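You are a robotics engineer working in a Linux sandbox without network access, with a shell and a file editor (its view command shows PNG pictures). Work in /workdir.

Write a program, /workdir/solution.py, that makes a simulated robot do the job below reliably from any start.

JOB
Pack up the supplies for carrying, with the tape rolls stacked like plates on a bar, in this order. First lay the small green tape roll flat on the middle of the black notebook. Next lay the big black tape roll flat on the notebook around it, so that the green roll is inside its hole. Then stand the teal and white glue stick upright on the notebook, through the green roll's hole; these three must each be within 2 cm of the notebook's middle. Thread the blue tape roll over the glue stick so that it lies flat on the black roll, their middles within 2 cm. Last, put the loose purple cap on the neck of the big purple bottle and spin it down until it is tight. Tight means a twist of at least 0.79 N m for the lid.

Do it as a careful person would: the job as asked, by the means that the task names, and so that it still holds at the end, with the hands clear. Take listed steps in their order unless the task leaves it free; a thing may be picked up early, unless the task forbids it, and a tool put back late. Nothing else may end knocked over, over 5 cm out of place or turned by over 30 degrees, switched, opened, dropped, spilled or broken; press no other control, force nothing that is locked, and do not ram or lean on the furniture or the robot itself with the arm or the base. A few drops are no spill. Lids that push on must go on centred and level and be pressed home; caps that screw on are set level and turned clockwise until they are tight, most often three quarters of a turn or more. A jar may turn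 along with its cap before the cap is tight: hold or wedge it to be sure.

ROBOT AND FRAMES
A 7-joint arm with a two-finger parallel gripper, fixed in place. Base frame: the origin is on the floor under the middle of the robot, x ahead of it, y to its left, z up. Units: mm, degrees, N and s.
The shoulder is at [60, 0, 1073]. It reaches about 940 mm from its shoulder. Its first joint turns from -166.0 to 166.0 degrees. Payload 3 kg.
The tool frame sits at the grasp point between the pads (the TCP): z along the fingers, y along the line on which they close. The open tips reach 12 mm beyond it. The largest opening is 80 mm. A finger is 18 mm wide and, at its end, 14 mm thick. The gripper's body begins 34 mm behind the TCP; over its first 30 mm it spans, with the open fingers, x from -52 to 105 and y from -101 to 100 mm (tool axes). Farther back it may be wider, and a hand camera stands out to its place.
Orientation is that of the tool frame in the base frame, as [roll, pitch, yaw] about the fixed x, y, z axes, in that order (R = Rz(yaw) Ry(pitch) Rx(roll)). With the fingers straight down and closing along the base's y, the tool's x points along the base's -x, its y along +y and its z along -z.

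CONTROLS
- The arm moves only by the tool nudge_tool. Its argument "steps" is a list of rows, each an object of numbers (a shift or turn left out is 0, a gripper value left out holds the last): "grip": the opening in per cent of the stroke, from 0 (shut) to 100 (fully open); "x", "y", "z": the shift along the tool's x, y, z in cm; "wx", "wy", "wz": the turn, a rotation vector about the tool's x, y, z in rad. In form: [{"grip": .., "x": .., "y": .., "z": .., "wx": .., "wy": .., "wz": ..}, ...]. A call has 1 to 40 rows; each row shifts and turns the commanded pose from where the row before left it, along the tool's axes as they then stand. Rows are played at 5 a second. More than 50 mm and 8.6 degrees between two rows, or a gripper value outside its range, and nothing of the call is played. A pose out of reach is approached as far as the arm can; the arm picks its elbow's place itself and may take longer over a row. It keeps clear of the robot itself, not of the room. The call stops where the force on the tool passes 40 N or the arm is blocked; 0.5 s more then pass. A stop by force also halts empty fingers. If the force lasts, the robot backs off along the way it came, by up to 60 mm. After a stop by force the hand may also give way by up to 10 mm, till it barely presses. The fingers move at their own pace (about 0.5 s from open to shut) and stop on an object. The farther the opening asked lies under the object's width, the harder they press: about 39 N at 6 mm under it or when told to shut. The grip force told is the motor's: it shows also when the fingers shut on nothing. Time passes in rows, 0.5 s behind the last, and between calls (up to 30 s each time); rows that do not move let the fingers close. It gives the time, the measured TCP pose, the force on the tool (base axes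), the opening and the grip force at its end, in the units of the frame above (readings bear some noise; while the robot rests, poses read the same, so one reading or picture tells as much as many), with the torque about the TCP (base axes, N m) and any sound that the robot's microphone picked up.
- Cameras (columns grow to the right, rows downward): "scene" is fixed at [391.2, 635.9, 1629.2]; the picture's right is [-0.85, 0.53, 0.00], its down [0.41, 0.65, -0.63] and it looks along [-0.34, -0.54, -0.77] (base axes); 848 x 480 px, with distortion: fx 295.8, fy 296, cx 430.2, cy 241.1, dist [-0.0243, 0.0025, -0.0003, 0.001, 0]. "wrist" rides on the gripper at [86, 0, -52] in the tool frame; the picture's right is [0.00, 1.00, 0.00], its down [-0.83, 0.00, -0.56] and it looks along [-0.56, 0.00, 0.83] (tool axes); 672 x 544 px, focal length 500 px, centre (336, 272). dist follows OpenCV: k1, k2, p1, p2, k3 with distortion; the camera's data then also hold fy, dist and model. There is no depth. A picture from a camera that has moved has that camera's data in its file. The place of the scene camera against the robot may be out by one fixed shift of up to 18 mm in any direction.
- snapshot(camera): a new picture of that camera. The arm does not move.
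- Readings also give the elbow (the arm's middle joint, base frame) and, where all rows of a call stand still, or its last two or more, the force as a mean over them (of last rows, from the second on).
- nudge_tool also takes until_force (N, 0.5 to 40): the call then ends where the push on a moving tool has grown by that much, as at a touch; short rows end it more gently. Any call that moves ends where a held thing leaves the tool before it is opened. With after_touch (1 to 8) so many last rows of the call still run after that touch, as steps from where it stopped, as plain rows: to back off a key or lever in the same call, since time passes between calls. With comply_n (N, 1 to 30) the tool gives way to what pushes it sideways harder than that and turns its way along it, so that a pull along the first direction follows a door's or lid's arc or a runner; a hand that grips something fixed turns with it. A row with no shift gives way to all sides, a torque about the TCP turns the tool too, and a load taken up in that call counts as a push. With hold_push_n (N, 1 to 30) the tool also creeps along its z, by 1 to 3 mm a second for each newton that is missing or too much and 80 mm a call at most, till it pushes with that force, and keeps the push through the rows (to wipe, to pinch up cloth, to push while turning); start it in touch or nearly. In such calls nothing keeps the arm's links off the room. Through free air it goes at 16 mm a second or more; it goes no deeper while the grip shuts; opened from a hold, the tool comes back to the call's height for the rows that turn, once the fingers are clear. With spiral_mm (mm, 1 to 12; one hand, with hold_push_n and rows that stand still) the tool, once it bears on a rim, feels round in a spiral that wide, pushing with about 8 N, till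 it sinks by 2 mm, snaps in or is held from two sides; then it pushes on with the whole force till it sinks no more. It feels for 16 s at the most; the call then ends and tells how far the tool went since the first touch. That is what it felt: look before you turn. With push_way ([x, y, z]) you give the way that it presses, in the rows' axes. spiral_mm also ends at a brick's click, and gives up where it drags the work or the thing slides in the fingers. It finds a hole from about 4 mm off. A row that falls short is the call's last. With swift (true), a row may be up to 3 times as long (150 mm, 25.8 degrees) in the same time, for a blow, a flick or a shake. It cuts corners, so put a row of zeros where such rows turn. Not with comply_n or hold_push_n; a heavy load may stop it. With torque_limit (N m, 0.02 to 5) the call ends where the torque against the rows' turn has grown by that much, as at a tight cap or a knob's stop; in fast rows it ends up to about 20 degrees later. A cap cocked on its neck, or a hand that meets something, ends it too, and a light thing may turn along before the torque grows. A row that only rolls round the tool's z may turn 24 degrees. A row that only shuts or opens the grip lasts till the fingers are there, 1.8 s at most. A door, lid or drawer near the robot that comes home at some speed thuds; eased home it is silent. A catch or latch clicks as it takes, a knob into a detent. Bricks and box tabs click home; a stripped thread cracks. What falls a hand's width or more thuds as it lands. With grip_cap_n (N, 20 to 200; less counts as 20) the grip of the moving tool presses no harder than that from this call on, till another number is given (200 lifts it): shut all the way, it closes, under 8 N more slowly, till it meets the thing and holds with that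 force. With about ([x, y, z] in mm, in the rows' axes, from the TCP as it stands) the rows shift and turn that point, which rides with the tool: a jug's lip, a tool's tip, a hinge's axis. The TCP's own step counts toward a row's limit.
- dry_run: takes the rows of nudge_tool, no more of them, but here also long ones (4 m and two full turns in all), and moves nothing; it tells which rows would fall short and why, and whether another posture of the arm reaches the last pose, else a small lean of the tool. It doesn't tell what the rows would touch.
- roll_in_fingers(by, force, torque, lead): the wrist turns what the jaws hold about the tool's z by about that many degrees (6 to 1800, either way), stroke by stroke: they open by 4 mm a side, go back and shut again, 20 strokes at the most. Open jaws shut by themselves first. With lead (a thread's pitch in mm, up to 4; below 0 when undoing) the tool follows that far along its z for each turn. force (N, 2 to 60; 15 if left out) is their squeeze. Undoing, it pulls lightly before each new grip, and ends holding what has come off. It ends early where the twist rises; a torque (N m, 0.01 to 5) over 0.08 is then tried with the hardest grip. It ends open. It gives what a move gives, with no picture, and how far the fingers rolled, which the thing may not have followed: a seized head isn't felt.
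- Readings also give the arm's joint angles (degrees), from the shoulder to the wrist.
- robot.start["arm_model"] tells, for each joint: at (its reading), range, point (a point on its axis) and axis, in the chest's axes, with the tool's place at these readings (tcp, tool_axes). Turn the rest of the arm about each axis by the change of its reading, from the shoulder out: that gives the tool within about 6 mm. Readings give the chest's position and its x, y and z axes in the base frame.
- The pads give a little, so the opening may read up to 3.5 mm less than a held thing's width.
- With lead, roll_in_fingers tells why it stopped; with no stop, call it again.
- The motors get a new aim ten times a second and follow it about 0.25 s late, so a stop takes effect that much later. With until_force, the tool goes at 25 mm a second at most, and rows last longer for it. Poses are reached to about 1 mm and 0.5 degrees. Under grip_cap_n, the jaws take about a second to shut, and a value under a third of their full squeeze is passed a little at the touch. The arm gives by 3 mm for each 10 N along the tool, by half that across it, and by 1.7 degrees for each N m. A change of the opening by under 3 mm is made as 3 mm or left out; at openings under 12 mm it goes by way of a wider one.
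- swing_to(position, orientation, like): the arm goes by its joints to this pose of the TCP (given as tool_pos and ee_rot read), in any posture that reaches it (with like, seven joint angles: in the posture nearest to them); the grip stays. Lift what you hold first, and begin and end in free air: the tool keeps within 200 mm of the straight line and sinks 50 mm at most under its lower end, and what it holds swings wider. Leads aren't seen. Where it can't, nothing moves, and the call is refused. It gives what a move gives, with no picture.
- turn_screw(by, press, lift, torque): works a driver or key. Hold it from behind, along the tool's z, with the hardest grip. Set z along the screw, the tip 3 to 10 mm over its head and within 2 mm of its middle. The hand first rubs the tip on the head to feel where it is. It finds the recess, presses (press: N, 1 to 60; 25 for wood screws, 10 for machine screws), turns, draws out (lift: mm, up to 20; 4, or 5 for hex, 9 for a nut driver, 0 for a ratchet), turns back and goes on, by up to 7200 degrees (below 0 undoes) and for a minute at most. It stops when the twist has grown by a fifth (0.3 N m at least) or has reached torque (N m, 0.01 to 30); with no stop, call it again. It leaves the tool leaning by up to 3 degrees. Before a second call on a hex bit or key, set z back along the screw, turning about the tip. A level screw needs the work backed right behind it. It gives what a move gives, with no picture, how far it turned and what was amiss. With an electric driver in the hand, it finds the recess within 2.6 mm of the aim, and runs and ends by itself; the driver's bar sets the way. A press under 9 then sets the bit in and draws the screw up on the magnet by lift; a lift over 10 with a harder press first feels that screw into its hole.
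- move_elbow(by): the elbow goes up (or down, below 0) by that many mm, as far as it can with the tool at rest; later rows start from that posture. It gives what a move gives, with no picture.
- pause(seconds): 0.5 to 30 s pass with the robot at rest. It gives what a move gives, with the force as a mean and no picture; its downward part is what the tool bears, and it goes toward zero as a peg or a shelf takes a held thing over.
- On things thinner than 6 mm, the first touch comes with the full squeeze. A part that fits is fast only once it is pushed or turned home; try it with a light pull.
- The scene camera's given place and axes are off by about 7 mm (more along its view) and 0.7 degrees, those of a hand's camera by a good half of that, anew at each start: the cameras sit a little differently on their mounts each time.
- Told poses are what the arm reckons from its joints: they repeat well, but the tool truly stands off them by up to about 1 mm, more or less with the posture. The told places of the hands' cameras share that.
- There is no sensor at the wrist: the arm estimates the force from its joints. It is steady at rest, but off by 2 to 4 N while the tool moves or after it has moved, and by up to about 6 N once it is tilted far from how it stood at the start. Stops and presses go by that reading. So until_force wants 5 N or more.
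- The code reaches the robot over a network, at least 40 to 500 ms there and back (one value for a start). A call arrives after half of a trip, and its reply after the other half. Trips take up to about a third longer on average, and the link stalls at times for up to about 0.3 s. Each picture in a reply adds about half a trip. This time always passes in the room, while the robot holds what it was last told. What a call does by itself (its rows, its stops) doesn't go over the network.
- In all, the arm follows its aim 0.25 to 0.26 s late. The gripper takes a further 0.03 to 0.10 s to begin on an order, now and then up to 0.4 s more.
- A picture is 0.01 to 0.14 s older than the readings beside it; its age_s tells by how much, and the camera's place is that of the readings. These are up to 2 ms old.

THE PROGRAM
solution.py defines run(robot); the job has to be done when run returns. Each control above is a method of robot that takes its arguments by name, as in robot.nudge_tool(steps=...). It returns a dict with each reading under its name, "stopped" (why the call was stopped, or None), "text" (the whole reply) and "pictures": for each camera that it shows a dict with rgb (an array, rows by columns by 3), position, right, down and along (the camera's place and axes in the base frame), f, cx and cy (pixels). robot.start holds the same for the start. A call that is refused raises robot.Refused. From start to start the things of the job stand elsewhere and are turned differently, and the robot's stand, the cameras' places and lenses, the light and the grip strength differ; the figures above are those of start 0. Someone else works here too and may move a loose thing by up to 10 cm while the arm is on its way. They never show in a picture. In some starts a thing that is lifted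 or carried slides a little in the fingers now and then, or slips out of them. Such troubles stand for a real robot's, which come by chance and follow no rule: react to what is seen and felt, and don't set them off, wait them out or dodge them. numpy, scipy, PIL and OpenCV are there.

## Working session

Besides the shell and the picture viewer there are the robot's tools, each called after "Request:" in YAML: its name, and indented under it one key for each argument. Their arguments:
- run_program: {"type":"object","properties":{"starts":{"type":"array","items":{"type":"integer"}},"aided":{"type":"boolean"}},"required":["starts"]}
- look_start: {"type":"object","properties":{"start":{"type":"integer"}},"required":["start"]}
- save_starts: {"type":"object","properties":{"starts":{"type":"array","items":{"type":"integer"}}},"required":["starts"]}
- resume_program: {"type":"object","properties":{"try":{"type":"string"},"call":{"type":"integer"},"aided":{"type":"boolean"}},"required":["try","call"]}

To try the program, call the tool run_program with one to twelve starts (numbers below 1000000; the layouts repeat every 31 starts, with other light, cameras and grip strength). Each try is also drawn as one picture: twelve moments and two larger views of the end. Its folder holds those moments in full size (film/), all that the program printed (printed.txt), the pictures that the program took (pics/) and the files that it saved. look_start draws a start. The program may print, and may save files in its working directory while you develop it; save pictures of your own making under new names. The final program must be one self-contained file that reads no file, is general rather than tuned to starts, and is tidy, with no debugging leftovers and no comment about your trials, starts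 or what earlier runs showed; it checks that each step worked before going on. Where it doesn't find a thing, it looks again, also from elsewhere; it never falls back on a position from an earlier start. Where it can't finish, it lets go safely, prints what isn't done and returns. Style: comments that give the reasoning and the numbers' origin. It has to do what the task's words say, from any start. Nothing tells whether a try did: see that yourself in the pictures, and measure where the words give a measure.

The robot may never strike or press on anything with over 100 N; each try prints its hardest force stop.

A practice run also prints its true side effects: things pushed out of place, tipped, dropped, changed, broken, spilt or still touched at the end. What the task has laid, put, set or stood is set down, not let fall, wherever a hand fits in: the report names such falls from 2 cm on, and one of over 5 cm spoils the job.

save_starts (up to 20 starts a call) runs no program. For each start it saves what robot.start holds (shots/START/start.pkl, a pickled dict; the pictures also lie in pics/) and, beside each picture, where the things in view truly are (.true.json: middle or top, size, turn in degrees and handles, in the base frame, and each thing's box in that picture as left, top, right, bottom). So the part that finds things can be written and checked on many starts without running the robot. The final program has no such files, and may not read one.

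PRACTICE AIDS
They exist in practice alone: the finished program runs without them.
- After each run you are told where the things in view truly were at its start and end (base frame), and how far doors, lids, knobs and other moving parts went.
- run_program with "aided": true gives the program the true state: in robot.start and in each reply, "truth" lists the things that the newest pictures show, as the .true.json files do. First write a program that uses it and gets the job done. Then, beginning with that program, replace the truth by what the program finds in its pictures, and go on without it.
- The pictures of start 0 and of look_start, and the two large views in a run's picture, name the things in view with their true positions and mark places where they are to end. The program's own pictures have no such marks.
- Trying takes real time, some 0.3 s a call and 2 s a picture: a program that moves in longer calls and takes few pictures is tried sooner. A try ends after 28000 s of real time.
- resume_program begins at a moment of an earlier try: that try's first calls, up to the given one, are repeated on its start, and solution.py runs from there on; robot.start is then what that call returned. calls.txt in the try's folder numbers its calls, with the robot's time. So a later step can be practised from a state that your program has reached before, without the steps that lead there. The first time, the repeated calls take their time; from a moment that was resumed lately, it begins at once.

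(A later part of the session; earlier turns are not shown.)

```bash
cd /workdir && cat src/p3_bench.py
```

```text
def stacked_height(*names):
    return sum(SHAPES[name].height for name in names)


# The heights above the counter at which a thing may rest.
SUPPORTS = (0, stacked_height('notebook'), stacked_height('notebook', 'green'), stacked_height('notebook', 'black'))
UNMOVED = ('notebook', 'mouth')   # these are never carried, so they stay flat on the counter
# The tilts at which a thing is sought: one that has fallen may lean on another, or lie on its side.
TILTS = {'green': (0, 25), 'black': (0, 25), 'blue': (0, 25), 'glue': (0, 30, 60, 90), 'cap': (0, 25, 90),
         'notebook': (0,), 'mouth': (0,)}
FLIP = place_of(np.zeros(3), DOWN)


def corners_of(name, place, spare):
    """Points whose hull covers a thing, with `spare` mm all round."""
    shape = SHAPES[name]
    if name == 'notebook':
        return apply(place, rounded_box(155 + 2 * spare, 210 + 2 * spare, 0, 2)[0])
    if name == 'mouth':
        body = rounded_box(165 + 2 * spare, 92 + 2 * spare, 28, 2)[0] - MOUTH_HEIGHT * UP
        return apply(place, np.vstack([body, body + 200 * UP, circle(8) * (32 + spare) + 2 * spare * UP]))
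    return apply(place, np.vstack([circle(16) * (shape.radius + spare) + end * (shape.height / 2 + spare) * UP
                                   for end in (-1, 1)]))


def parts_of(name, place):
    """A thing as convex parts: a roll is cut into sectors, so that its hole stays open."""
    shape = SHAPES[name]
    if not shape.hole:
        return [corners_of(name, place, 1)]
    return [apply(place, np.array([radius * heading(way + side) + end * shape.height / 2 * UP for side in (0, 20)
                                   for radius in (shape.hole, shape.radius) for end in (-1, 1)]))
            for way in range(0, 360, 20)]


def level_grid(step, level):
    """Points of a level plane over all that the arm can reach."""
    span = np.arange(-1100, 1100, step)
    return np.stack(np.meshgrid(SHOULDER[0] + span, SHOULDER[1] + span, level), -1)[:, :, 0]


def counter_height(views):
    """The height at which neighbouring pictures agree best on the grain of the wood."""
    def agreement(level):
        grid, grains = level_grid(5.0, level), []
        for view in views:
            shade, wood = view.at('dark', grid), cv2.erode(view.at('wood', grid) * view.at('free', grid), np.ones((5, 5)))
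            grains.append(np.clip(shade - cv2.GaussianBlur(shade, (0, 0), 1.5), -0.05, 0.05) * wood)
        return sum(np.sum(a * b) for a, b in zip(grains, grains[1:]))

    rough = max(np.arange(700, 1060, 10.0), key=agreement)   # from a low table up to the shoulder
    return float(max(rough + np.arange(-8, 9, 2), key=agreement))


class Bench:
    """What is known of the counter and of the things on it."""

    def __init__(self, views):
        self.level = counter_height(views)
        self.places = {}                  # where each thing was last seen; the bottle goes by its mouth
        self.clutter = np.zeros((0, 4))   # posts that cover everything else
        grid = level_grid(10.0, self.level)
        # The varnished wood is far more orange than floor and walls.
        warmth = np.max([view.at('warm', grid) * (view.at('free', grid) > 0.99) for view in views], 0)
        patches = ndimage.label(ndimage.binary_opening(warmth > np.percentile(warmth[warmth > 0], 90) - 0.3, iterations=2))[0]
        largest = patches == 1 + np.argmax(np.bincount(patches.ravel())[1:])
        self.edge = ConvexHull(grid[largest][:, :2]).equations
        # The big rolls' known sizes tell their distance, and so the counter's height, to about 2 mm.
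        levels = [self.level]
        for name in ('black', 'blue'):
            for view in views if self.find_afar(name, views) else ():
                place, match = refine(view, SHAPES[name], self.places[name], [6, 6, 8, 0, 0, 0], (5, 3, 1.6, 1), 0.9)
                levels += [place[2, 3] - SHAPES[name].height / 2] * (match >= GOOD_MATCH[name])
        self.level = float(np.median(levels))

    def overhang(self, points):
        """How far points lie beyond the counter's edge; below 0 over the counter."""
        return np.max(points[..., :2] @ self.edge[:, :2].T + self.edge[:, 2], -1)

    def resting_level(self, name, tilt=0):
        return self.level + (MOUTH_HEIGHT if name == 'mouth' else SHAPES[name].half_height(tilt))

    def toppled(self, name):
        return tilt_of(self.places[name]) > 35

    def on_counter(self, name):
        return tilt_of(self.places[name]) < 6 and self.places[name][2, 3] < self.resting_level(name) + 7

    def candidates(self, name, view, tilts, supports, **where):
        """Rough places of a thing that rests at one of the tilts on one of the supports, the best first."""
        if name == 'cap' and 'mouth' in self.places:   # parts of the bottle can pass for the cap
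            view = view.without([corners_of('mouth', self.places['mouth'], 0)])
        found = []
        for tilt in tilts:
            yaws = range(0, 360, 12 if tilt > 45 else 30) if tilt else range(0, 180, 10 if name == 'notebook' else 180)
            for support in supports:
                found += search(view, SHAPES[name], self.resting_level(name, tilt) + support, yaws, tilt, **where)
        return [place for place, _ in sorted(found, key=lambda pair: -pair[1]) if self.overhang(place[:3, 3]) < 0]

    def find_afar(self, name, views, tilts=(0,)):
        """Looks for a thing on the counter in wide views; tells whether it was there."""
        found = [refine(view, SHAPES[name], place, [4, 4, 0, 0, 0, 4 * (name == 'notebook' or tilt_of(place) > 0)], (4, 2.5))
                 for view in views for place in self.candidates(name, view, tilts, (0,))[:3]]
        place, match = max(found, key=lambda pair: pair[1], default=(None, 0))
        if match >= GOOD_MATCH[name]:
            self.note(name, place, views)
        return match >= GOOD_MATCH[name]

    def unhidden(self, view, name, place):
        """The view without whatever stands before the named thing, if that is at the place."""
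        eye, foot = view.camera[:3, 3], place[2, 3] - SHAPES[name].half_height(tilt_of(place))
        solids = [part for other in self.places if other != name for part in parts_of(other, self.places[other])]
        return view.without([part for part in solids if part[:, 2].max() > foot + 25
                             and flat_distance(part.mean(0), eye) < flat_distance(place[:3, 3], eye) + 10])

    def share_in_sight(self, name, view):
        return outline_match(self.unhidden(view, name, self.places[name]), SHAPES[name], self.places[name][None], 2)[1][0]

    def find_near(self, name, view):
        """Looks for a thing in a close view, where it should be and else round about; tells whether it was there."""
        shape, believed, oblong = SHAPES[name], self.places[name], name == 'notebook'
        # The notebook has a ragged spiral on one side, and is too large to be all in sight.
        slacks, need = ((6, 4, 3), 0.3) if oblong else ((4, 2, 1), 0.45)

        def fit(place):
            level = place_of(place[:3, 3], turn(azimuth(place[:3, 0] + SHOULDER) * UP))
            clear = self.unhidden(view, name, place)
            best = refine(clear, shape, level, [4, 4, 2.5 * (not oblong), 0, 0, 2 * oblong], slacks, need)
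            if name in UNMOVED or best[1] > 0.85:
                return best
            # Only a clearly better fit shows that the thing leans or lies.
            tilted, match = refine(clear, shape, place, [5, 5, 6, 7, 7, 0], (7, 5) + slacks, need, place[:3, :3])
            return (tilted, match - 0.12) if match - 0.12 > best[1] and tilt_of(tilted) > 4 else best

        place, match = fit(believed)
        if match < GOOD_MATCH[name] + 0.15:
            others = self.candidates(name, view, TILTS[name], (0,) if name in UNMOVED else SUPPORTS,
                                     around=believed[:3, 3], within=300, need=need)
            place, match = max([(place, match)] + [fit(other) for other in others[:4]], key=lambda pair: pair[1])
        if match < GOOD_MATCH[name]:
            return False
        tilt = 90 * round(tilt_of(place) / 90)
        rise = place[2, 3] - self.resting_level(name, tilt)
        support = min(SUPPORTS, key=lambda height: abs(height - rise))
        if abs(tilt_of(place) - tilt) < 4 and abs(rise - support) < 7:
            # Against the wood a roll's outline is sharp enough to improve the counter's height. Everywhere
            # else the height of what a thing rests on is better known than its distance from the camera.
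            self.level += rise / 2 * (support == 0 and shape.hole > 0)
            ray = place[:3, 3] - view.camera[:3, 3]
            centre = place[:3, 3] + ray * (self.resting_level(name, tilt) + support - place[2, 3]) / ray[2]
            place = place_of(centre, place[:3, :3])
            place = refine(self.unhidden(view, name, place), shape, place, [2, 2, 0, 0, 0, 0], slacks[1:], need)[0]
        self.note(name, place, [view])
        return True

    def tell_ends(self, view):
        """Finds which end of the cap is the open one; tells whether either faced the camera enough for that."""
        place = self.places['cap']
        facing = unit(view.camera[:3, 3] - place[:3, 3]) @ place[:3, 2]
        inner, rim = (view.at('dark', apply(place, circle(24) * radius + 20 * np.sign(facing) * UP)[None]) for radius in (21, 27.5))
        # Inside, the open end is about half as bright as its rim, whereas the top is of one shade.
        if (np.percentile(inner, 70) - np.median(rim) > 0.7) == (facing > 0):
            self.places['cap'] = place @ FLIP
        return abs(facing) > 0.25

    def note(self, name, place, views):
        if name == 'cap' and name in self.places and place[:3, 2] @ self.places[name][:3, 2] < 0:
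            place = place @ FLIP   # its outline is the same both ways up
        if name == 'mouth':
            # The round mouth tells nothing of how the bottle is turned; its body does.
            if name in self.places and flat_distance(place[:3, 3], self.places[name][:3, 3]) < 20:
                place = place_of(place[:3, 3], self.places[name][:3, :3])
            else:
                feet = place_of(place[:3, 3] - MOUTH_HEIGHT * UP, turn(np.outer(range(0, 180, 4), UP)))
                matches = np.sum([np.prod(outline_match(view, SHAPES['bottle'], feet, 8), 0) for view in views], 0)
                place = place_of(place[:3, 3], feet[np.argmax(matches), :3, :3])
        self.places[name] = place

    def map_clutter(self, views):
        """Covers all other things with posts: a column is taken as filled for as long as no view sees wood through it."""
        views = [view.without([corners_of(name, place, 10) for name, place in self.places.items()]) for view in views]
        grid = level_grid(10.0, self.level)

        def sight(points):
            free = np.array([view.at('free', points) > 0.99 for view in views])
            return free, np.any(free & np.array([view.at('wood', points) > 0.5 for view in views]), 0)

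        bare = ndimage.binary_erosion(sight(grid)[1]).astype(np.uint8)
        filled, top = self.overhang(grid) < -10, np.zeros(bare.shape)
        stands = np.zeros_like(filled)
        for height in range(10, 300, 10):
            points = grid + height * UP
            free, clear = sight(points)
            filled &= ~clear & (free.sum(0) >= 2)
            top[filled] = height
            # A flat cloth fills columns too, but only a standing thing hides wood that another view sees.
            for view, sees in zip(views, free):
                eye = view.camera[:3, 3]
                behind = eye + (points - eye) * (eye[2] - self.level) / (eye[2] - self.level - height)
                cells = ((behind - grid[0, 0])[..., :2] / 10).astype(np.float32)
                stands |= filled & sees & (cv2.remap(bare, cells, None, cv2.INTER_NEAREST) > 0)
        tops = ndimage.maximum_filter(top * stands * (top >= 30), 2)[::2, ::2]
        spots = grid[::2, ::2][tops > 0] - 5
        self.clutter = np.column_stack([spots[:, :2], np.full(len(spots), 20), self.level + 10 + tops[tops > 0]])

    def posts(self, skip=(), floor=True):
        """All obstacles as posts. The floor is as high as the notebook, which also covers pens and the like."""
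        posts = [(0, 0, 5000, self.level + stacked_height('notebook'))] if floor else []
        for name, place in self.places.items():
            if name == 'mouth':
                # The body is 165 x 92 mm and ends 17 mm under the mouth; the collar stands 31 mm over it.
                posts += [(*point[:2], 48, point[2]) for point in apply(place, np.array([[x, 0, -17] for x in (-38, 0, 38)]))]
                posts += [(*place[:2, 3], 32, place[2, 3] + 31)] * (name not in skip)
            elif name == 'notebook':   # only its rim can be in the way of a finger that reaches down beside it
                edge, outward = rounded_box(155, 210, 11, 8)
                rim = apply(place, edge - 12 * outward + 6.5 * UP)
                posts += [(*point[:2], 16, point[2]) for point in rim] * (not floor and name not in skip)
            elif name not in skip:
                points = corners_of(name, place, 0)
                posts.append((*place[:2, 3], np.linalg.norm(points[:, :2] - place[:2, 3], axis=1).max(), points[:, 2].max()))
        return np.vstack([np.reshape(posts, (-1, 4)), self.clutter])
```

```bash
cd /workdir && cat src/p4_job.py
```

```text
# How each thing is taken, in mm: the TCP's distance from its axis and depth under its top, the opening on the way
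# down, the width to be expected, and the opening to let go. The big rolls are wider than the hand opens, so they are
# taken by the wall. Depths are as great as the counter, the green roll inside the black one, and the glue stick
# under the palm allow.
Grip = collections.namedtuple('Grip', 'aside depth opening width release')
GRIPS = {'green': Grip(0, 4, 80, 61, 76), 'black': Grip(47.7, 12, 42, 19, 33), 'glue': Grip(0, 25, 40, 24, 40),
         'blue': Grip(47, 5, 34, 17, 24), 'cap': Grip(0, 18, 80, 57, 80)}
STACK = ('green', 'black', 'glue', 'blue')
GUIDES = {'green': 'notebook', 'black': 'green', 'glue': 'green', 'blue': 'glue', 'cap': 'mouth'}   # what each is centred on
HOVER = {'green': 45, 'black': 50, 'glue': 72, 'blue': 72, 'cap': 54}   # 20 mm or more over what it has to pass
WORDS = {'notebook': 'the notebook', 'green': 'the green tape roll', 'black': 'the black tape roll',
         'glue': 'the glue stick', 'blue': 'the blue tape roll', 'mouth': 'the bottle', 'cap': 'the cap'}
PALM = 34.0          # the gripper's body begins this far behind the TCP
TOUCH = 6.0          # N; the force estimate is off by up to 4 N on the move
STIFFNESS = 2.0      # N per mm that the commanded pose lies under the hand
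TIGHTEST = -5.0      # mm of clearance that will do: the posts are that much fatter than the things that they cover
SPINS = place_of(np.zeros(3), turn(np.outer(range(0, 360, 12), UP)))   # to a round thing, all these turns are alike


def as_pose(place):
    return pose_of(place[..., :3, 3], place[..., :3, :3])


def poses_for(places, in_hand):
    """The poses of the hand that put a thing, held as `in_hand`, at these places, as far as the wrist turns."""
    poses = as_pose(places @ np.linalg.inv(in_hand))
    return poses[(poses[:, 3] >= SPIN_RANGE[0]) & (poses[:, 3] <= SPIN_RANGE[1]) & (np.hypot(*poses[:, 4:].T) < 72)]


def holds(name, toppled):
    """The ways to hold a thing, each as its place in the tool frame."""
    grip, top = GRIPS[name], SHAPES[name].height / 2
    if not toppled:   # tilted, the tips' corners come 1 mm lower for each 8 degrees, and the hand stays that much higher
        return [np.linalg.inv(place_of([0, aside, top - grip.depth + abs(pitch) / 8], turn([0, pitch, 0]) @ DOWN))
                for pitch in range(-28, 29, 4) for aside in {grip.aside, -grip.aside}]
    # It is taken anywhere along its length and from any side, 5 mm short of its axis to spare the fingertips.
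    # Being off centre leaves one finger more room.
    ways = [np.linalg.inv(place_of([0, 0, z], turn([0, pitch, 0]) @ DOWN) @ place_of([0, aside, -5]))
            for pitch in range(-180, 180, 6) for z in np.linspace(10 - top, top - 10, 5) for aside in (-4, 0, 4)]
    return [way for way in ways if corners_of(name, way, 0)[:, 2].min() > 2 - PALM]


def loaded_balls(name, in_hand):
    """Balls over the closed hand and both rims of what it holds."""
    shape = SHAPES[name]
    rims = np.vstack([circle(12) * (shape.radius - 9) + end * (shape.height / 2 - 9) * UP for end in (-1, 1)])
    return np.vstack([hand_balls(GRIPS[name].width), np.column_stack([apply(in_hand, rims), np.full(len(rims), 10)])])


class Handler:
    """Looks for, takes, carries and sets down the things on the counter."""

    def __init__(self, robot):
        self.robot, self.arm = robot, Arm(robot)
        self.dice = np.random.default_rng(0)
        self.mount_error = np.zeros(3)
        self.bench = None
        self.view = None      # the latest picture
        self.held = None      # the name of the thing in the hand,
        self.in_hand = None   # and its place in the tool frame
        self.homes = {}       # where each thing stood on the counter: a spot known to be free and level
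        self.stale = set()    # things that may no longer be where they were last seen

    # Moving

    def go(self, *corners, **options):
        if not self.arm.move(*corners, **options):
            raise Trouble(self.arm.reading['stopped'] or 'a pose was out of reach')

    def balls(self):
        return loaded_balls(self.held, self.in_hand) if self.held else hand_balls(self.arm.width)

    def travel(self, goal):
        def toll(poses):
            """A load may slip, so it is kept low and over the counter."""
            height = np.maximum(poses[:, 2] - self.bench.level - 90, 0)
            return 1 + bool(self.held) * (height / 200 + 5 * (self.bench.overhang(poses) > -20))

        self.go(*plan(self.arm.aim, goal, self.balls(), self.bench.posts([self.held]), toll), step=30)
        self.arm.raise_elbow()

    def feel_down(self, pose, beyond):
        """Lowers the hand to a touch, at most `beyond` mm under the pose; gives how far above the pose that came."""
        if self.arm.move(raised(pose, -beyond), step=4, until_force=TOUCH):
            return None
        return self.arm.aim[2] - pose[2]

    def gaps(self, poses, balls, skip, rise):
        """The clearance of poses that are entered from `rise` mm straight above. Only fingers and load may come down to the counter."""
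        if not len(poses):
            return np.zeros(0)
        posts = self.bench.posts(skip, floor=False)
        gaps = [clearance(raised(poses, dz), balls, posts) for dz in np.linspace(0, rise, 4)]
        return np.min(gaps + [clearance(poses, hand_balls(0)[:-4], self.bench.posts(skip)[:1]) + 10], 0)

    def easiest(self, poses, gaps):
        """The index of the pose with most room, least tilt and least turning of the wrist."""
        if not np.any(gaps >= TIGHTEST):
            raise Trouble('there is no room for the hand')
        tilts = np.abs(poses[:, 4:]) @ [1, 0.4] + 0.2 * np.maximum(poses[:, 5], 0)   # pointing outward, the hand reaches farther
        turning = np.abs(poses[:, 3] - self.arm.aim[3]) + np.abs(poses[:, 3] - 20)
        return int(np.argmax(2 * np.minimum(gaps, 10) + np.minimum(gaps, 25) - tilts - 0.02 * turning))

    # Looking

    def picture(self):
        return self.robot.snapshot(camera='wrist')['pictures']['wrist']

    def look(self):
        self.view = View(self.picture(), self.mount_error, finger_corners(self.arm.width))
        if self.held:
            self.check_load()
            self.view = self.view.without([corners_of(self.held, self.view.tool @ self.in_hand, 4)])
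        return self.view

    def check_load(self):
        """Makes sure that the load is still there, and follows it if it has slid down in the fingers."""
        if abs(self.arm.width - GRIPS[self.held].width) > 5:
            raise Trouble(WORDS[self.held] + ' is not properly in the hand')
        shape, place = SHAPES.get('held ' + self.held, SHAPES[self.held]), self.view.tool @ self.in_hand
        slid, match = refine(self.view, shape, place, [0, 0, 9, 0, 0, 0], (7, 4, 2.5), 0.25, prior=0.01)
        # Little of the load is in sight, so only a clearly better fit counts.
        if match > outline_match(self.view, shape, place[None], 2.5, 0.25)[0][0] + 0.15:
            self.in_hand = np.linalg.inv(self.view.tool) @ slid

    def sweep(self, rings):
        """Pictures from high over the counter, along arcs (radius, bearings) round the robot."""
        pictures = []
        for radius, bearings in rings:
            for bearing in sorted(bearings, reverse=bool(azimuth(self.arm.aim) > np.mean(bearings))):
                # Some 300 mm over the shoulder, the hand is well above the bottle and sees half a metre of counter.
                self.arm.swing(np.array([*(SHOULDER + radius * heading(bearing))[:2], 1500 - 0.31 * radius, 0, 0, 2]))
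                pictures.append(self.picture())
        return pictures

    def views_of(self, pictures):
        return [View(picture, self.mount_error, finger_corners(self.arm.width)) for picture in pictures]

    def survey(self):
        self.arm.grip(STROKE)
        near = self.sweep([(390, range(-55, 96, 25))])
        far = self.sweep([(550, range(-40, 81, 30))])
        self.mount_error = calibrate(near + far, self.arm.width)[0]
        views = self.views_of(near + far)
        bench = Bench(views)
        for rings in ((), [(330, range(-92, 110, 25)), (480, range(-80, 100, 25))]):
            views += self.views_of(self.sweep(rings))
            missing = [WORDS[name] for name in WORDS if not bench.find_afar(name, views)]
            if not missing:
                bench.map_clutter(views)
                self.bench, self.homes = bench, {name: place[:2, 3] for name, place in bench.places.items()}
                return
        raise Trouble('not found: ' + ', '.join(missing))

    def overlook(self, name, spin):
        """Looks at the surroundings of a thing from 330 mm away, with an empty hand."""
        target = self.bench.places[name][:3, 3]
        poses = np.array([[*target, spin, 0, pitch] for pitch in range(-30, 31, 10)], float)
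        poses = pose_of(target - axes_of(poses) @ apply(MOUNT, np.array([[0, 0, 330.0]]))[0], axes_of(poses))
        gaps = clearance(poses, self.balls(), self.bench.posts())
        if gaps.max() < MARGIN:
            return False
        self.travel(poses[self.easiest(poses, gaps)])
        return self.bench.find_near(name, self.look()) and (name != 'cap' or self.bench.tell_ends(self.view))

    def hunt(self, name):
        """Finds a thing again: from several sides round where it was, then all over the counter."""
        self.stale.add(name)
        if not any(self.overlook(name, spin) for spin in (0, 90, 170, -80)):
            self.travel(np.array([*(SHOULDER + 390 * heading(azimuth(self.arm.aim)))[:2], 1380, 0, 0, 0]))
            views = self.views_of(self.sweep([(360, range(-67, 110, 25)), (550, range(-55, 96, 30))]))
            if not self.bench.find_afar(name, views, TILTS[name]):
                raise Trouble('not found: ' + WORDS[name])
        self.stale.discard(name)

    def viewpoint(self, name, pose):
        """A free pose near the given one from which the named thing is in sight past the load."""
        shifts = np.array([(x, y, z) for x in (40, 0, -40, -80) for y in range(-120, 121, 30) for z in (0, 40, 80, 130)])
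        poses = pose_of(pose[:3] + shifts @ turn((azimuth(pose) + pose[3]) * UP).T, np.tile(axes_of(pose), (len(shifts), 1, 1)))
        places = self.view.tool @ np.linalg.inv(tool_place(poses)) @ self.bench.places[name]
        shares = outline_match(self.view, SHAPES[name], places, 10)[1]
        gaps = clearance(poses, self.balls(), self.bench.posts([self.held]))
        scores = (100 * np.minimum(shares, 0.6 if name == 'notebook' else 0.9) - np.abs(shifts) @ [0.08, 0.08, 0.15]
                  + 10 * np.minimum(gaps - MARGIN, 0) - np.maximum(self.bench.overhang(poses), 0))
        return poses[np.argmax(scores)]

    # Taking and setting down

    def goal(self, name):
        """Where the thing is to end. A cap's rim comes to rest 3.5 mm under the mouth."""
        guide = self.bench.places[GUIDES[name]][:3, 3]
        foot = guide[2] - 3.5 if name == 'cap' else self.bench.level + SUPPORTS[3 if name == 'blue' else 1]
        return place_of([*guide[:2], foot + SHAPES[name].height / 2])

    def placings(self, name, in_hand, home_tilt=None):
        """The poses that put the thing at its goal, or else at its home with the given tilt, and their clearances."""
        if home_tilt is None:
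            # The blue roll goes down 9 mm off centre, which leaves the finger in its hole room beside the glue stick.
            places = self.goal(name) @ SPINS @ place_of([0, 9 * np.sign(np.linalg.inv(in_hand)[1, 3]) * (name == 'blue'), 0])
            skip = (name, 'mouth') if name == 'cap' else ('notebook', *STACK[:STACK.index(name) + 1])
        else:
            home = place_of([*self.homes[name], self.bench.resting_level(name, home_tilt)]) @ SPINS
            places = np.vstack([home @ place_of(np.zeros(3), turn([0, tilt, 0])) for tilt in {home_tilt, -home_tilt}])
            skip = (name,)
        poses = poses_for(places, in_hand)
        return poses, self.gaps(poses, loaded_balls(name, in_hand), skip, HOVER[name])

    def placing(self):
        poses, gaps = self.placings(self.held, self.in_hand)
        return poses[self.easiest(poses, gaps)]

    def choose_grasp(self, name, rise):
        """The pose from which to take a thing. The hold must suit the place that it goes to as well.

        A toppled thing is to be stood on its home; where no hold allows that, it is first laid there on its side."""
        place, toppled = self.bench.places[name], self.bench.toppled(name)
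        places, options = squared(place, heading(azimuth(SHOULDER + place[:3, 2]) + 90)) @ SPINS, []
        for in_hand in holds(name, toppled):
            poses = poses_for(places, in_hand)
            poses = poses[np.abs(poses[:, 4]) < 3] if toppled else poses   # both fingertips equally low
            gaps = self.gaps(poses, hand_balls(GRIPS[name].opening), (name,), rise)
            options += [(in_hand, poses, gaps)] * bool(np.any(gaps >= TIGHTEST))
        for home_tilt in (0, 90) if toppled else (None, 0):
            gaps = [np.minimum(gaps, self.placings(name, in_hand, home_tilt)[1].max(initial=-np.inf))
                    for in_hand, _, gaps in options]
            if any(some.max() >= TIGHTEST for some in gaps):
                poses = np.vstack([poses for _, poses, _ in options])
                return poses[self.easiest(poses, np.concatenate(gaps))]
        raise Trouble('there is no room to take ' + WORDS[name])

    def approach(self, name):
        """Brings the open fingers just over a thing; gives the grasp, or None if the thing is not where it was."""
        grip, place = GRIPS[name], self.bench.places[name]
        low = grip.depth + TIP + 15
        # The way there ends with the tips above the small things, wherever those may stand by now.
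        high = max(low + 30, self.bench.level + 125 - (place[2, 3] + SHAPES[name].half_height(tilt_of(place)) - grip.depth))
        grasp = self.choose_grasp(name, high)
        relative = np.linalg.inv(place) @ tool_place(grasp)
        self.arm.grip(grip.opening)
        self.travel(raised(grasp, high))
        for height in (high, low):
            self.go(raised(grasp, height), step=25)
            seen = self.bench.find_near(name, self.look())
            now = squared(self.bench.places[name], place[:3, 1])
            if not seen or np.linalg.norm(now[:3, 3] - place[:3, 3]) > 20 or now[:3, 2] @ place[:3, 2] < np.cos(np.radians(10)):
                self.go(raised(grasp, high))
                if not seen:
                    self.hunt(name)
                return None
            grasp = as_pose(now @ relative)
        self.go(raised(grasp, low))
        return grasp

    def take(self, name):
        """Grips a thing and lifts it clear of where it stood."""
        for _ in range(4):
            grasp = self.approach(name)
            if grasp is not None:
                break
        else:
            raise Trouble(WORDS[name] + ' is never where it was just seen')
        self.stale.add(name)
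        if not self.arm.move(grasp, step=5, until_force=8) and self.arm.aim[2] > grasp[2] + 4:
            raise Trouble('the fingers met something on the way to ' + WORDS[name])
        self.arm.grip(0)
        if abs(self.arm.width - GRIPS[name].width) > 5:
            raise Trouble('the fingers missed ' + WORDS[name])
        place = self.bench.places[name]
        if self.bench.on_counter(name):
            self.homes[name] = place[:2, 3]
        gripped = squared(np.linalg.inv(tool_place(self.arm.measured())) @ place, [0, 1, 0])
        if not GRIPS[name].aside:   # the closing fingers have centred it
            gripped[1, 3] = 0
        self.held, self.in_hand = name, gripped
        self.go(raised(grasp, 30), step=10)
        self.look()
        if np.linalg.norm((self.in_hand - gripped)[:3, 3]) > 0.4 * (GRIPS[name].depth + TIP):
            raise Trouble(WORDS[name] + ' slid in the fingers')
        if not self.bench.on_counter(name):   # it must first clear whatever it lay in
            self.go(raised(grasp, HOVER[name]), step=10)

    def let_go(self):
        """Opens the fingers round the thing just set down and draws them out upward."""
        name, self.held = self.held, None
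        self.bench.places[name] = tool_place(self.arm.aim) @ self.in_hand
        self.arm.grip(GRIPS[name].release)
        self.go(raised(self.arm.aim, GRIPS[name].depth + TIP + 15), step=10)

    def bring(self):
        """Carries the load until it hovers over its goal, seen afresh; gives the pose that sets it down."""
        name, guide = self.held, GUIDES[self.held]
        for extra in (0, 60, 120):
            before = self.bench.places[guide]
            self.travel(self.viewpoint(guide, raised(self.placing(), HOVER[name] + extra)))
            if self.bench.find_near(guide, self.look()) and flat_distance(before[:3, 3], self.bench.places[guide][:3, 3]) < 20:
                break
        else:
            self.stale.add(guide)
            raise Trouble(WORDS[guide] + ' is not where it was')
        before = self.bench.places[guide]
        self.travel(raised(self.placing(), HOVER[name]))
        self.look()
        # Where the load does not hide it, the guide is measured once more from here.
        if self.bench.share_in_sight(guide, self.view) > 0.5 and not (
                self.bench.find_near(guide, self.view) and flat_distance(before[:3, 3], self.bench.places[guide][:3, 3]) < 20):
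            self.stale.add(guide)
            raise Trouble(WORDS[guide] + ' is not where it was')
        pose = self.placing()
        self.go(raised(pose, HOVER[name]))
        return pose

    def put_back(self):
        """Sets the load down on its home: upright if the hold allows, else on its side."""
        poses, gaps = self.placings(self.held, self.in_hand, 0)
        if not np.any(gaps >= TIGHTEST):
            poses, gaps = self.placings(self.held, self.in_hand, 90)
            gaps = np.minimum(gaps, self.dice.uniform(0, 25, len(gaps)))   # turned anew, it offers other holds
        pose = poses[self.easiest(poses, gaps)]
        if np.abs(pose - self.arm.aim)[[0, 1, 4, 5]].max() > 10:
            self.travel(raised(pose, HOVER[self.held]))
        self.go(np.array([*pose[:2], self.arm.aim[2], *pose[3:]]))
        self.feel_down(pose, 15)
        self.let_go()
```

```bash
cd /workdir && cat src/p5_run.py; cat src/dev_tail.py; cat devlog.py; cat score.py; nproc
```

```text
TIGHT = 0.79       # N m, as the job asks
SEAL = 0.046       # N m that the twist grows for each degree past the cap's seat
FOOTING = 0.0133   # N m of twist that the counter holds for each newton with which the bottle bears on it
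WEIGHT = 17.0      # N, of the full bottle
PUSH = 33.0        # N on the cap; calls stop at 40 N
SPAN = 14.0        # degrees each way in a stroke, so that a bottle that turns along stays within the 30 allowed


class Job(Handler):
    """The steps of the job, each checked before the next."""

    def __init__(self, robot):
        super().__init__(robot)
        self.placed = []   # the things that the hand has set down in the stack
        self.capped = self.tight = self.reviewed = False
        self.twist = 0.0   # N m that the cap is reckoned to hold

    def in_place(self, name):
        """Flat, at its height and near the middle, a thing can only be round or inside the others as it should.

        The job allows 20 mm; the green roll gets less, since the others are centred on it."""
        place, middle = self.bench.places[name], self.bench.places['black' if name == 'blue' else 'notebook']
        return (tilt_of(place) < 6 and abs(place[2, 3] - self.goal(name)[2, 3]) < 7
                and flat_distance(place[:3, 3], middle[:3, 3]) < (18 if 'black' in self.placed + [name] else 12))

    def astray(self, name):
        """Tells whether a thing has toppled, or lies on the notebook or the stack without having been set down there."""
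        near = flat_distance(self.bench.places[name][:3, 3], self.bench.places['notebook'][:3, 3]) < 150
        return (name not in self.placed + ['cap'] * self.capped
                and (self.bench.toppled(name) or (near and not self.bench.on_counter(name))))

    def set_down(self, name):
        """Takes a thing to its goal, and lets go only once it is felt to stand at the right height."""
        self.take(name)
        for _ in range(2):
            pose = self.bring()
            if name in STACK and not all(map(self.in_place, self.placed)):
                raise Trouble('the stack has been disturbed')
            height = self.feel_down(pose, 15)
            if name == 'cap' and height is not None and height > 20:
                height = self.feel_round(pose)
            if self.arm.width < 5:
                break
            if height is not None and height < 8:
                return self.let_go()
            self.go(raised(pose, HOVER[name]), step=10)
        raise Trouble(WORDS[name] + ' does not go down to its place')

    def stack(self, name):
        self.set_down(name)
        self.go(raised(self.arm.aim, 45))
        if not self.bench.find_near(name, self.look()):
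            self.hunt(name)
        self.stale.discard(name)
        if not self.in_place(name):
            raise Trouble(WORDS[name] + ' did not come to lie in its place')
        self.placed.append(name)

    # The cap

    def feel_round(self, pose):
        """The cap has just 1 mm of play on the neck, so from the rim it is felt home; gives its height over the pose."""
        self.arm.play([{}] * 3, hold_push_n=8, spiral_mm=6, push_way=(axes_of(pose).T @ -UP).tolist())
        self.arm.aim = self.arm.measured()
        return self.arm.aim[2] - pose[2]

    def cap_pose(self, height):
        """The least leaning pose on the bottle's axis, `height` mm over the mouth, with room for a stroke each way."""
        mouth = self.bench.places['mouth']
        point = mouth[:3, 3] + height * UP
        # An upright hand's tips reach well under the cap; on the bottle's broad sides they have most room there.
        broadside = wrap(azimuth(mouth[:3, 0] + SHOULDER) - azimuth(point), 20, 180)
        for spin, lean in [(broadside, 0)] + [(0, lean) for lean in range(4, 33, 2)]:
            poses = np.array([[*point, spin + side * (SPAN + 4), 0, -lean] for side in (-1, 1)])
            if clearance(poses, hand_balls(STROKE)[:-4], self.bench.posts(('cap', 'mouth'))).min() >= MARGIN:
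                return poses.mean(0)
        raise Trouble('the bottle is out of reach')

    def press(self, force):
        """Moves the commanded pose up or down until the hand bears on the cap with this force."""
        for _ in range(5):
            missing = force - self.arm.reading['ft_force'][2]
            if abs(missing) < 1.5:
                break
            self.arm.move(raised(self.arm.aim, -np.clip(missing / STIFFNESS, -15, 7)), step=2)

    def spin_to(self, above, spin):
        self.arm.move(np.array([*above[:2], self.arm.aim[2], above[3] + spin, *above[4:]]))

    def grip_cap(self, above, spin):
        """Takes the cap with the palm on its top: the palm carries the push and leaves the pads' friction for the twist."""
        self.spin_to(above, spin)
        self.press(12)
        self.arm.grip(0)
        if abs(self.arm.width - GRIPS['cap'].width) > 3:
            self.capped = False
            self.stale |= {'cap', 'mouth'}
            raise Trouble('the cap is not on the bottle')

    def release_cap(self, above, stood=None):
        """Lets go of the cap. Before that, a bottle that has turned along is turned back; unpressed, it follows."""
        if stood is not None:
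            self.press(0)
            self.spin_to(above, stood)
        self.arm.grip(STROKE)
        self.go(np.array([*above[:3], self.arm.aim[3], *above[4:]]))

    def screw_down(self):
        """Turns the cap clockwise, stroke by stroke, till the bottle turns along; then tightens it.

        The arm's own estimate of the torque is too coarse for this, so the camera watches the bottle."""
        top = SHAPES['cap'].height - 3.5
        clear = self.cap_pose(top + TIP + 20)
        self.travel(clear)
        self.go(self.cap_pose(top - PALM + 16), step=10)
        self.feel_down(self.arm.aim, 30)
        above = raised(self.arm.aim, 3)
        self.go(above)
        views = {}
        for spin in np.linspace(-SPAN, SPAN, 5):
            self.spin_to(above, spin)
            views[spin] = self.look()
        dial = Dial(views)
        for _ in range(int(400 / SPAN)):   # two full turns and more
            self.grip_cap(above, SPAN)
            self.spin_to(above, -SPAN)
            stood = dial.read(self.look())
            if stood > 3 - SPAN:
                self.release_cap(above, stood)
                break
            self.release_cap(above)
        # The reckoned twist runs high if the cap creeps in the fingers, so there is a fifth to spare, and there are
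        # at least four full grips. They lie at different angles, so that one that sits badly is not repeated.
        full = 0
        for spin in (14, 4, 10, 0) * 2:
            full += self.tighten(above, dial, spin)
            if full >= 4 and self.twist > 1.2 * TIGHT:
                break
        self.go(clear, step=10)
        if full < 4 or self.twist < TIGHT:
            raise Trouble('the cap is not tight yet')
        self.tight = True

    def tighten(self, above, dial, spin):
        """Tightens the cap further in one grip; tells whether that ran its full course.

        The one hand cannot hold the bottle too, so it presses the bottle onto the counter."""
        def drag(to):
            self.press(PUSH)
            self.spin_to(above, to)
            return dial.read(self.look())

        self.grip_cap(above, spin)
        first = drag(spin - SPAN)
        if first < spin - SPAN + 4:   # the bottle has not slid, so the cap still turns easily
            self.twist = 0.0
            self.release_cap(above, first)
            return False
        # The bottle has slid, which tells the twist so far. For the rest it is rocked: back from rest, and at once
        # sharply clockwise. Its inertia adds to the twist at each sharp turn, and the cap keeps what it gains.
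        axis = np.radians(axes_of(self.arm.aim).T @ UP)
        rows = [dict(zip(('wx', 'wy', 'wz'), map(float, angle * axis))) for angle in (25.5, -25.5, 0)]
        for _ in range(3):
            self.press(PUSH - 4)   # the force swings by up to 10 N in swift rows
            smooth = self.arm.play(rows * 13, swift=True)
            if not smooth:
                self.arm.aim = self.arm.measured()
                break
        last = drag(spin - SPAN - 5)   # under the same strain as at first, so that the give of arm and pads cancels
        self.twist = max(self.twist, FOOTING * (WEIGHT + PUSH)) + SEAL * (first - last)
        self.release_cap(above, last)
        return smooth

    # The whole

    def step(self):
        """Does what is due next; tells whether anything was."""
        if self.bench is None:
            self.survey()
        for name in sorted(self.stale):
            self.hunt(name)
        while not all(map(self.in_place, self.placed)):
            self.placed.pop()
        astray = [name for name in (*STACK, 'cap') if self.astray(name)]
        if astray:
            self.take(astray[-1])
            self.put_back()
            self.stale |= {'black'} & set(self.placed[-2:])   # the rest is measured as it is built on, or at the end
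        elif len(self.placed) < len(STACK):
            self.stack(STACK[len(self.placed)])
        elif not self.capped:
            self.set_down('cap')
            self.stale.discard('cap')
            self.capped = True
        elif not self.tight:
            self.screw_down()
        elif not self.reviewed:   # a last look at what shows of the stack, which also takes the hand clear of everything
            self.stale |= {'glue', 'blue'}
            self.reviewed = True
        else:
            return False
        return True

    def recover(self):
        """Frees the hand after a trouble: a load is put back, and the fingers leave upward."""
        if self.held and self.arm.width > 5:
            try:
                return self.put_back()
            except Trouble:
                if self.held and self.arm.width > 5:
                    self.feel_down(self.arm.aim, 300)
                    return self.let_go()
        if self.held:   # it has dropped, so the search begins under the hand
            below = (tool_place(self.arm.aim) @ self.in_hand)[:2, 3]
            self.bench.places[self.held], self.held = place_of([*below, self.bench.resting_level(self.held)]), None
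        else:
            self.arm.grip(self.arm.width + 10)
        self.arm.move(raised(self.arm.aim, 70), step=15)

    def undone(self):
        steps = [f'{WORDS[name]} is not in its place' for name in STACK if name in self.stale or name not in self.placed]
        return steps + ['the cap is not screwed on tight'] * (not self.tight)


def run(robot):
    job, troubles = Job(robot), collections.Counter()
    for _ in range(40):   # the job has eight steps; the rest is for setting things right
        try:
            if not job.step():
                break
        except (Trouble, robot.Refused) as trouble:
            print('Trouble:', trouble)
            troubles[str(trouble)] += 1
            with contextlib.suppress(Trouble, robot.Refused):
                job.recover()
            if troubles[str(trouble)] == 5:
                break
    print('Not done: ' + '; '.join(job.undone()) if job.undone() else 'Done.')


# ---- development only: logging
import sys; sys.path.insert(0,'/workdir')
import devlog; run=devlog.instrument(globals())
import numpy as np, pickle, functools, time, traceback
from dev import Spy, NAMES
np.set_printoptions(precision=1,suppress=True,linewidth=170)
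def instrument(G):
    run0=G['run']; S={}
    def L(*a): print('%4d %6.1f'%(len(S['spy'].log)-1,S['job'].arm.reading['time']),*a,file=S['f'],flush=True)
    def truth(k):
        t=S['spy'].T.get(NAMES['bottle' if k=='mouth' else k])
        if not t: return None
        c=np.array(t['centre'],float)
        if k=='mouth': c[2]+=111.5
        return c,t['tilt']
    def wrap(cls,name,after=None,before=None):
        if not hasattr(cls,name): return
        f=getattr(cls,name)
        def g(self,*a,**k):
            if before: before(self,*a,**k)
            try: r=f(self,*a,**k)
            except G['Trouble'] as e:
                if not getattr(e,'told',0): e.told=1; L('TROUBLE in',name,str(e)[:110])
                raise
            if after: after(self,r,*a,**k)
            return r
        setattr(cls,name,g)
    B,H,J=G['Bench'],G['Handler'],G['Job']
    def found(b,r,name,view,*a):
        p=b.places.get(name); t=truth(name)
        m=G['outline_match'](b.unhidden(view,name,p),G['SHAPES'][name],p[None],1.5,.4) if r and not isinstance(view,list) else [[0],[0]]
        L('  see',name,r,*([p[:3,3],'tilt %.0f m %.2f sh %.2f lvl %.1f'%(G['tilt_of'](p),m[0][0],m[1][0],b.level)] if r else []),*(['err',p[:3,3]-t[0],'ttilt',t[1]] if t and r else [t] if t else []))
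    wrap(B,'find_near',found); wrap(B,'find_afar',found)
    def load(h,r):
        p=h.view.tool@h.in_hand; t=truth(h.held); L('  load',h.held,h.in_hand[:3,3],'tilt %.0f w %.1f'%(G['tilt_of'](p),h.arm.width),*(['err',p[:3,3]-t[0],'ttilt',t[1]] if t else []))
    wrap(H,'check_load',load)
    def elbow(h): return 'elbow %.0f'%np.cross(G['heading'](G['azimuth'](h.arm.aim)),np.array(h.arm.reading['elbow'])-G['SHOULDER'])[2]
    wrap(H,'travel',lambda h,r,g:L('travel',g,elbow(h)))
    wrap(H,'sweep',lambda h,r,g:L('sweep',len(r),elbow(h),h.arm.reading['joint angles']))
    wrap(H,'survey',lambda h,r:L('survey',h.mount_error,h.bench.level))
    def ez(h,r,p,g): S['gap']=g[r]
    wrap(H,'easiest',ez)
    wrap(H,'choose_grasp',lambda h,r,n,*a:L('grasp',n,r,'gap %.0f'%S['gap']))
    wrap(H,'bring',lambda h,r:L('place',h.held,r,'gap %.0f'%S['gap']))
    wrap(H,'feel_down',lambda h,r,*a,**k:L('touch',r if r is None else round(r,1),'z %.1f'%h.arm.aim[2],h.arm.reading['ft_force']))
    for n in ('take','hunt','put_back','let_go','stand_up'): wrap(H,n,before=lambda h,*a,n=n:(L(n.upper(),*[x for x in a if isinstance(x,str)]),setattr(S['spy'],'tag',n+' '+' '.join(x for x in a if isinstance(x,str)))))
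    for n in ('recover','screw_down','tighten','work','stack','set_down'): wrap(J,n,before=lambda h,*a,n=n:L(n.upper()) if n in('recover','screw_down','tighten') else 0)
    wrap(J,'tighten',lambda h,r,*a:L('  twist %.2f'%h.twist,r))
    def cap(h,r,*a,**k):
        R=h.arm.reading; T=S['spy'].T; d=T.get(NAMES['bottle']); l=T.get('lid')
        L('  cap',sys._getframe(1).f_locals.get('name',''),h.arm.measured(),'F',R['ft_force'],'Tz',R['ft_torque'][2],'w',R['width'],*(['B',d['centre'][:2],d['yaw'],d['tilt'],'lid',l['centre'][2],l['tilt'],'rel',(d['yaw']-l['yaw'])%360] if d and l else []),(R['stopped'] or '')[:50])
    import sys
    for n in ('grip_cap','feel_round'): wrap(J,n,cap)
    def dial(d,r,v):
        h=S['job']; R=h.arm.reading; T=S['spy'].T; b=T.get(NAMES['bottle']); l=T.get('lid'); m=h.arm.measured()
        L('  dial %.2f spin %.1f'%(r,m[3]),'Fz',R['ft_force'][2],'Tz',R['ft_torque'][2],'defl %.1f'%(m[2]-h.arm.aim[2]),'z %.1f'%m[2],*(['Byaw',b['yaw'],'rel',(b['yaw']-l['yaw'])%360] if b and l else []))
    wrap(G['Dial'],'read',dial)
    import os
    mode=open('/workdir/mode.txt').read().split() if os.path.exists('/workdir/mode.txt') else []
    if 'caponly' in mode: J.in_place=lambda h,n:True
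    def init(j,r,*a):
        S.update(job=j)
        if 'caponly' in mode: j.placed=list(G['STACK']); j.reviewed=True
        if 'state' in mode:
            st=pickle.load(open('/workdir/state.pkl','rb'))
            j.bench=B.__new__(B); j.bench.__dict__.update(st.pop('bench')); S['spy'].T.update(st.pop('T',{})); j.__dict__.update(st)
    wrap(J,'__init__',init)
    if 'flipcap' in mode:
        def flip(j):
            if S.get('flipped'): return False
            S['flipped']=1; name='cap'; F=G['place_of'](np.zeros(3),G['turn']([0,180,0])); note=B.note
            def keep(b,n,p,v): note(b,n,p@F if n=='cap' and p[:3,2]@b.places[n][:3,2]<0 else p,v)
            B.note=keep
            j.bench.places[name]=j.bench.places[name]@F
            for k in range(4):
                j.take(name); j.put_back(); L('laid',G['tilt_of'](j.bench.places[name]))
                for spin in (0,90): j.overlook(name,spin)
                if not j.bench.toppled(name): break
            p=j.bench.places[name]
            for dz in (110,50):
                j.travel(np.array([*p[:2,3],930+dz,0,0,0.])); j.look()
            return False
        J.step=flip
    if 'noscrew' in mode: J.screw_down=lambda j:setattr(j,'tight',True)
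    if 'nocap' in mode:
        step=J.step; J.step=lambda j: (len(j.placed)<4 or bool(j.stale)) and step(j)
    def run(robot):
        S['spy']=Spy(robot); S['f']=open('trace.txt','w')
        try: run0(S['spy'])
        finally: S['spy'].save()
    return run
"""score.py runs... : one line per run from log/trace (aided) """
import sys,pickle,glob,re,numpy as np
for d in sys.argv[1:]:
    try: t=open(d+'/trace.txt').read()
    except: print(d,'no trace'); continue
    rels=np.array([float(x) for x in re.findall(r'(?:cap grip_cap|dial) .* rel ([\d.]+)',t)])
    past=np.sum((np.diff(rels)+180)%360-180)-240 if len(rels) else None
    by=np.array([float(x) for x in re.findall(r'Byaw (\S+)',t)]); by=(by-by[0]+180)%360-180 if len(by) else np.zeros(1)
    tr=re.findall(r'^ *(\d+) .*TROUBLE in (.*)',t,re.M)
    print(d[5:],'past',past,'bottle',by.min(),'x',t.count('TIGHTEN'),'|',open(d+'/printed.txt').read().strip().split('\n')[-1][:80],'|',[(a,b[:60]) for a,b in tr])
2
```

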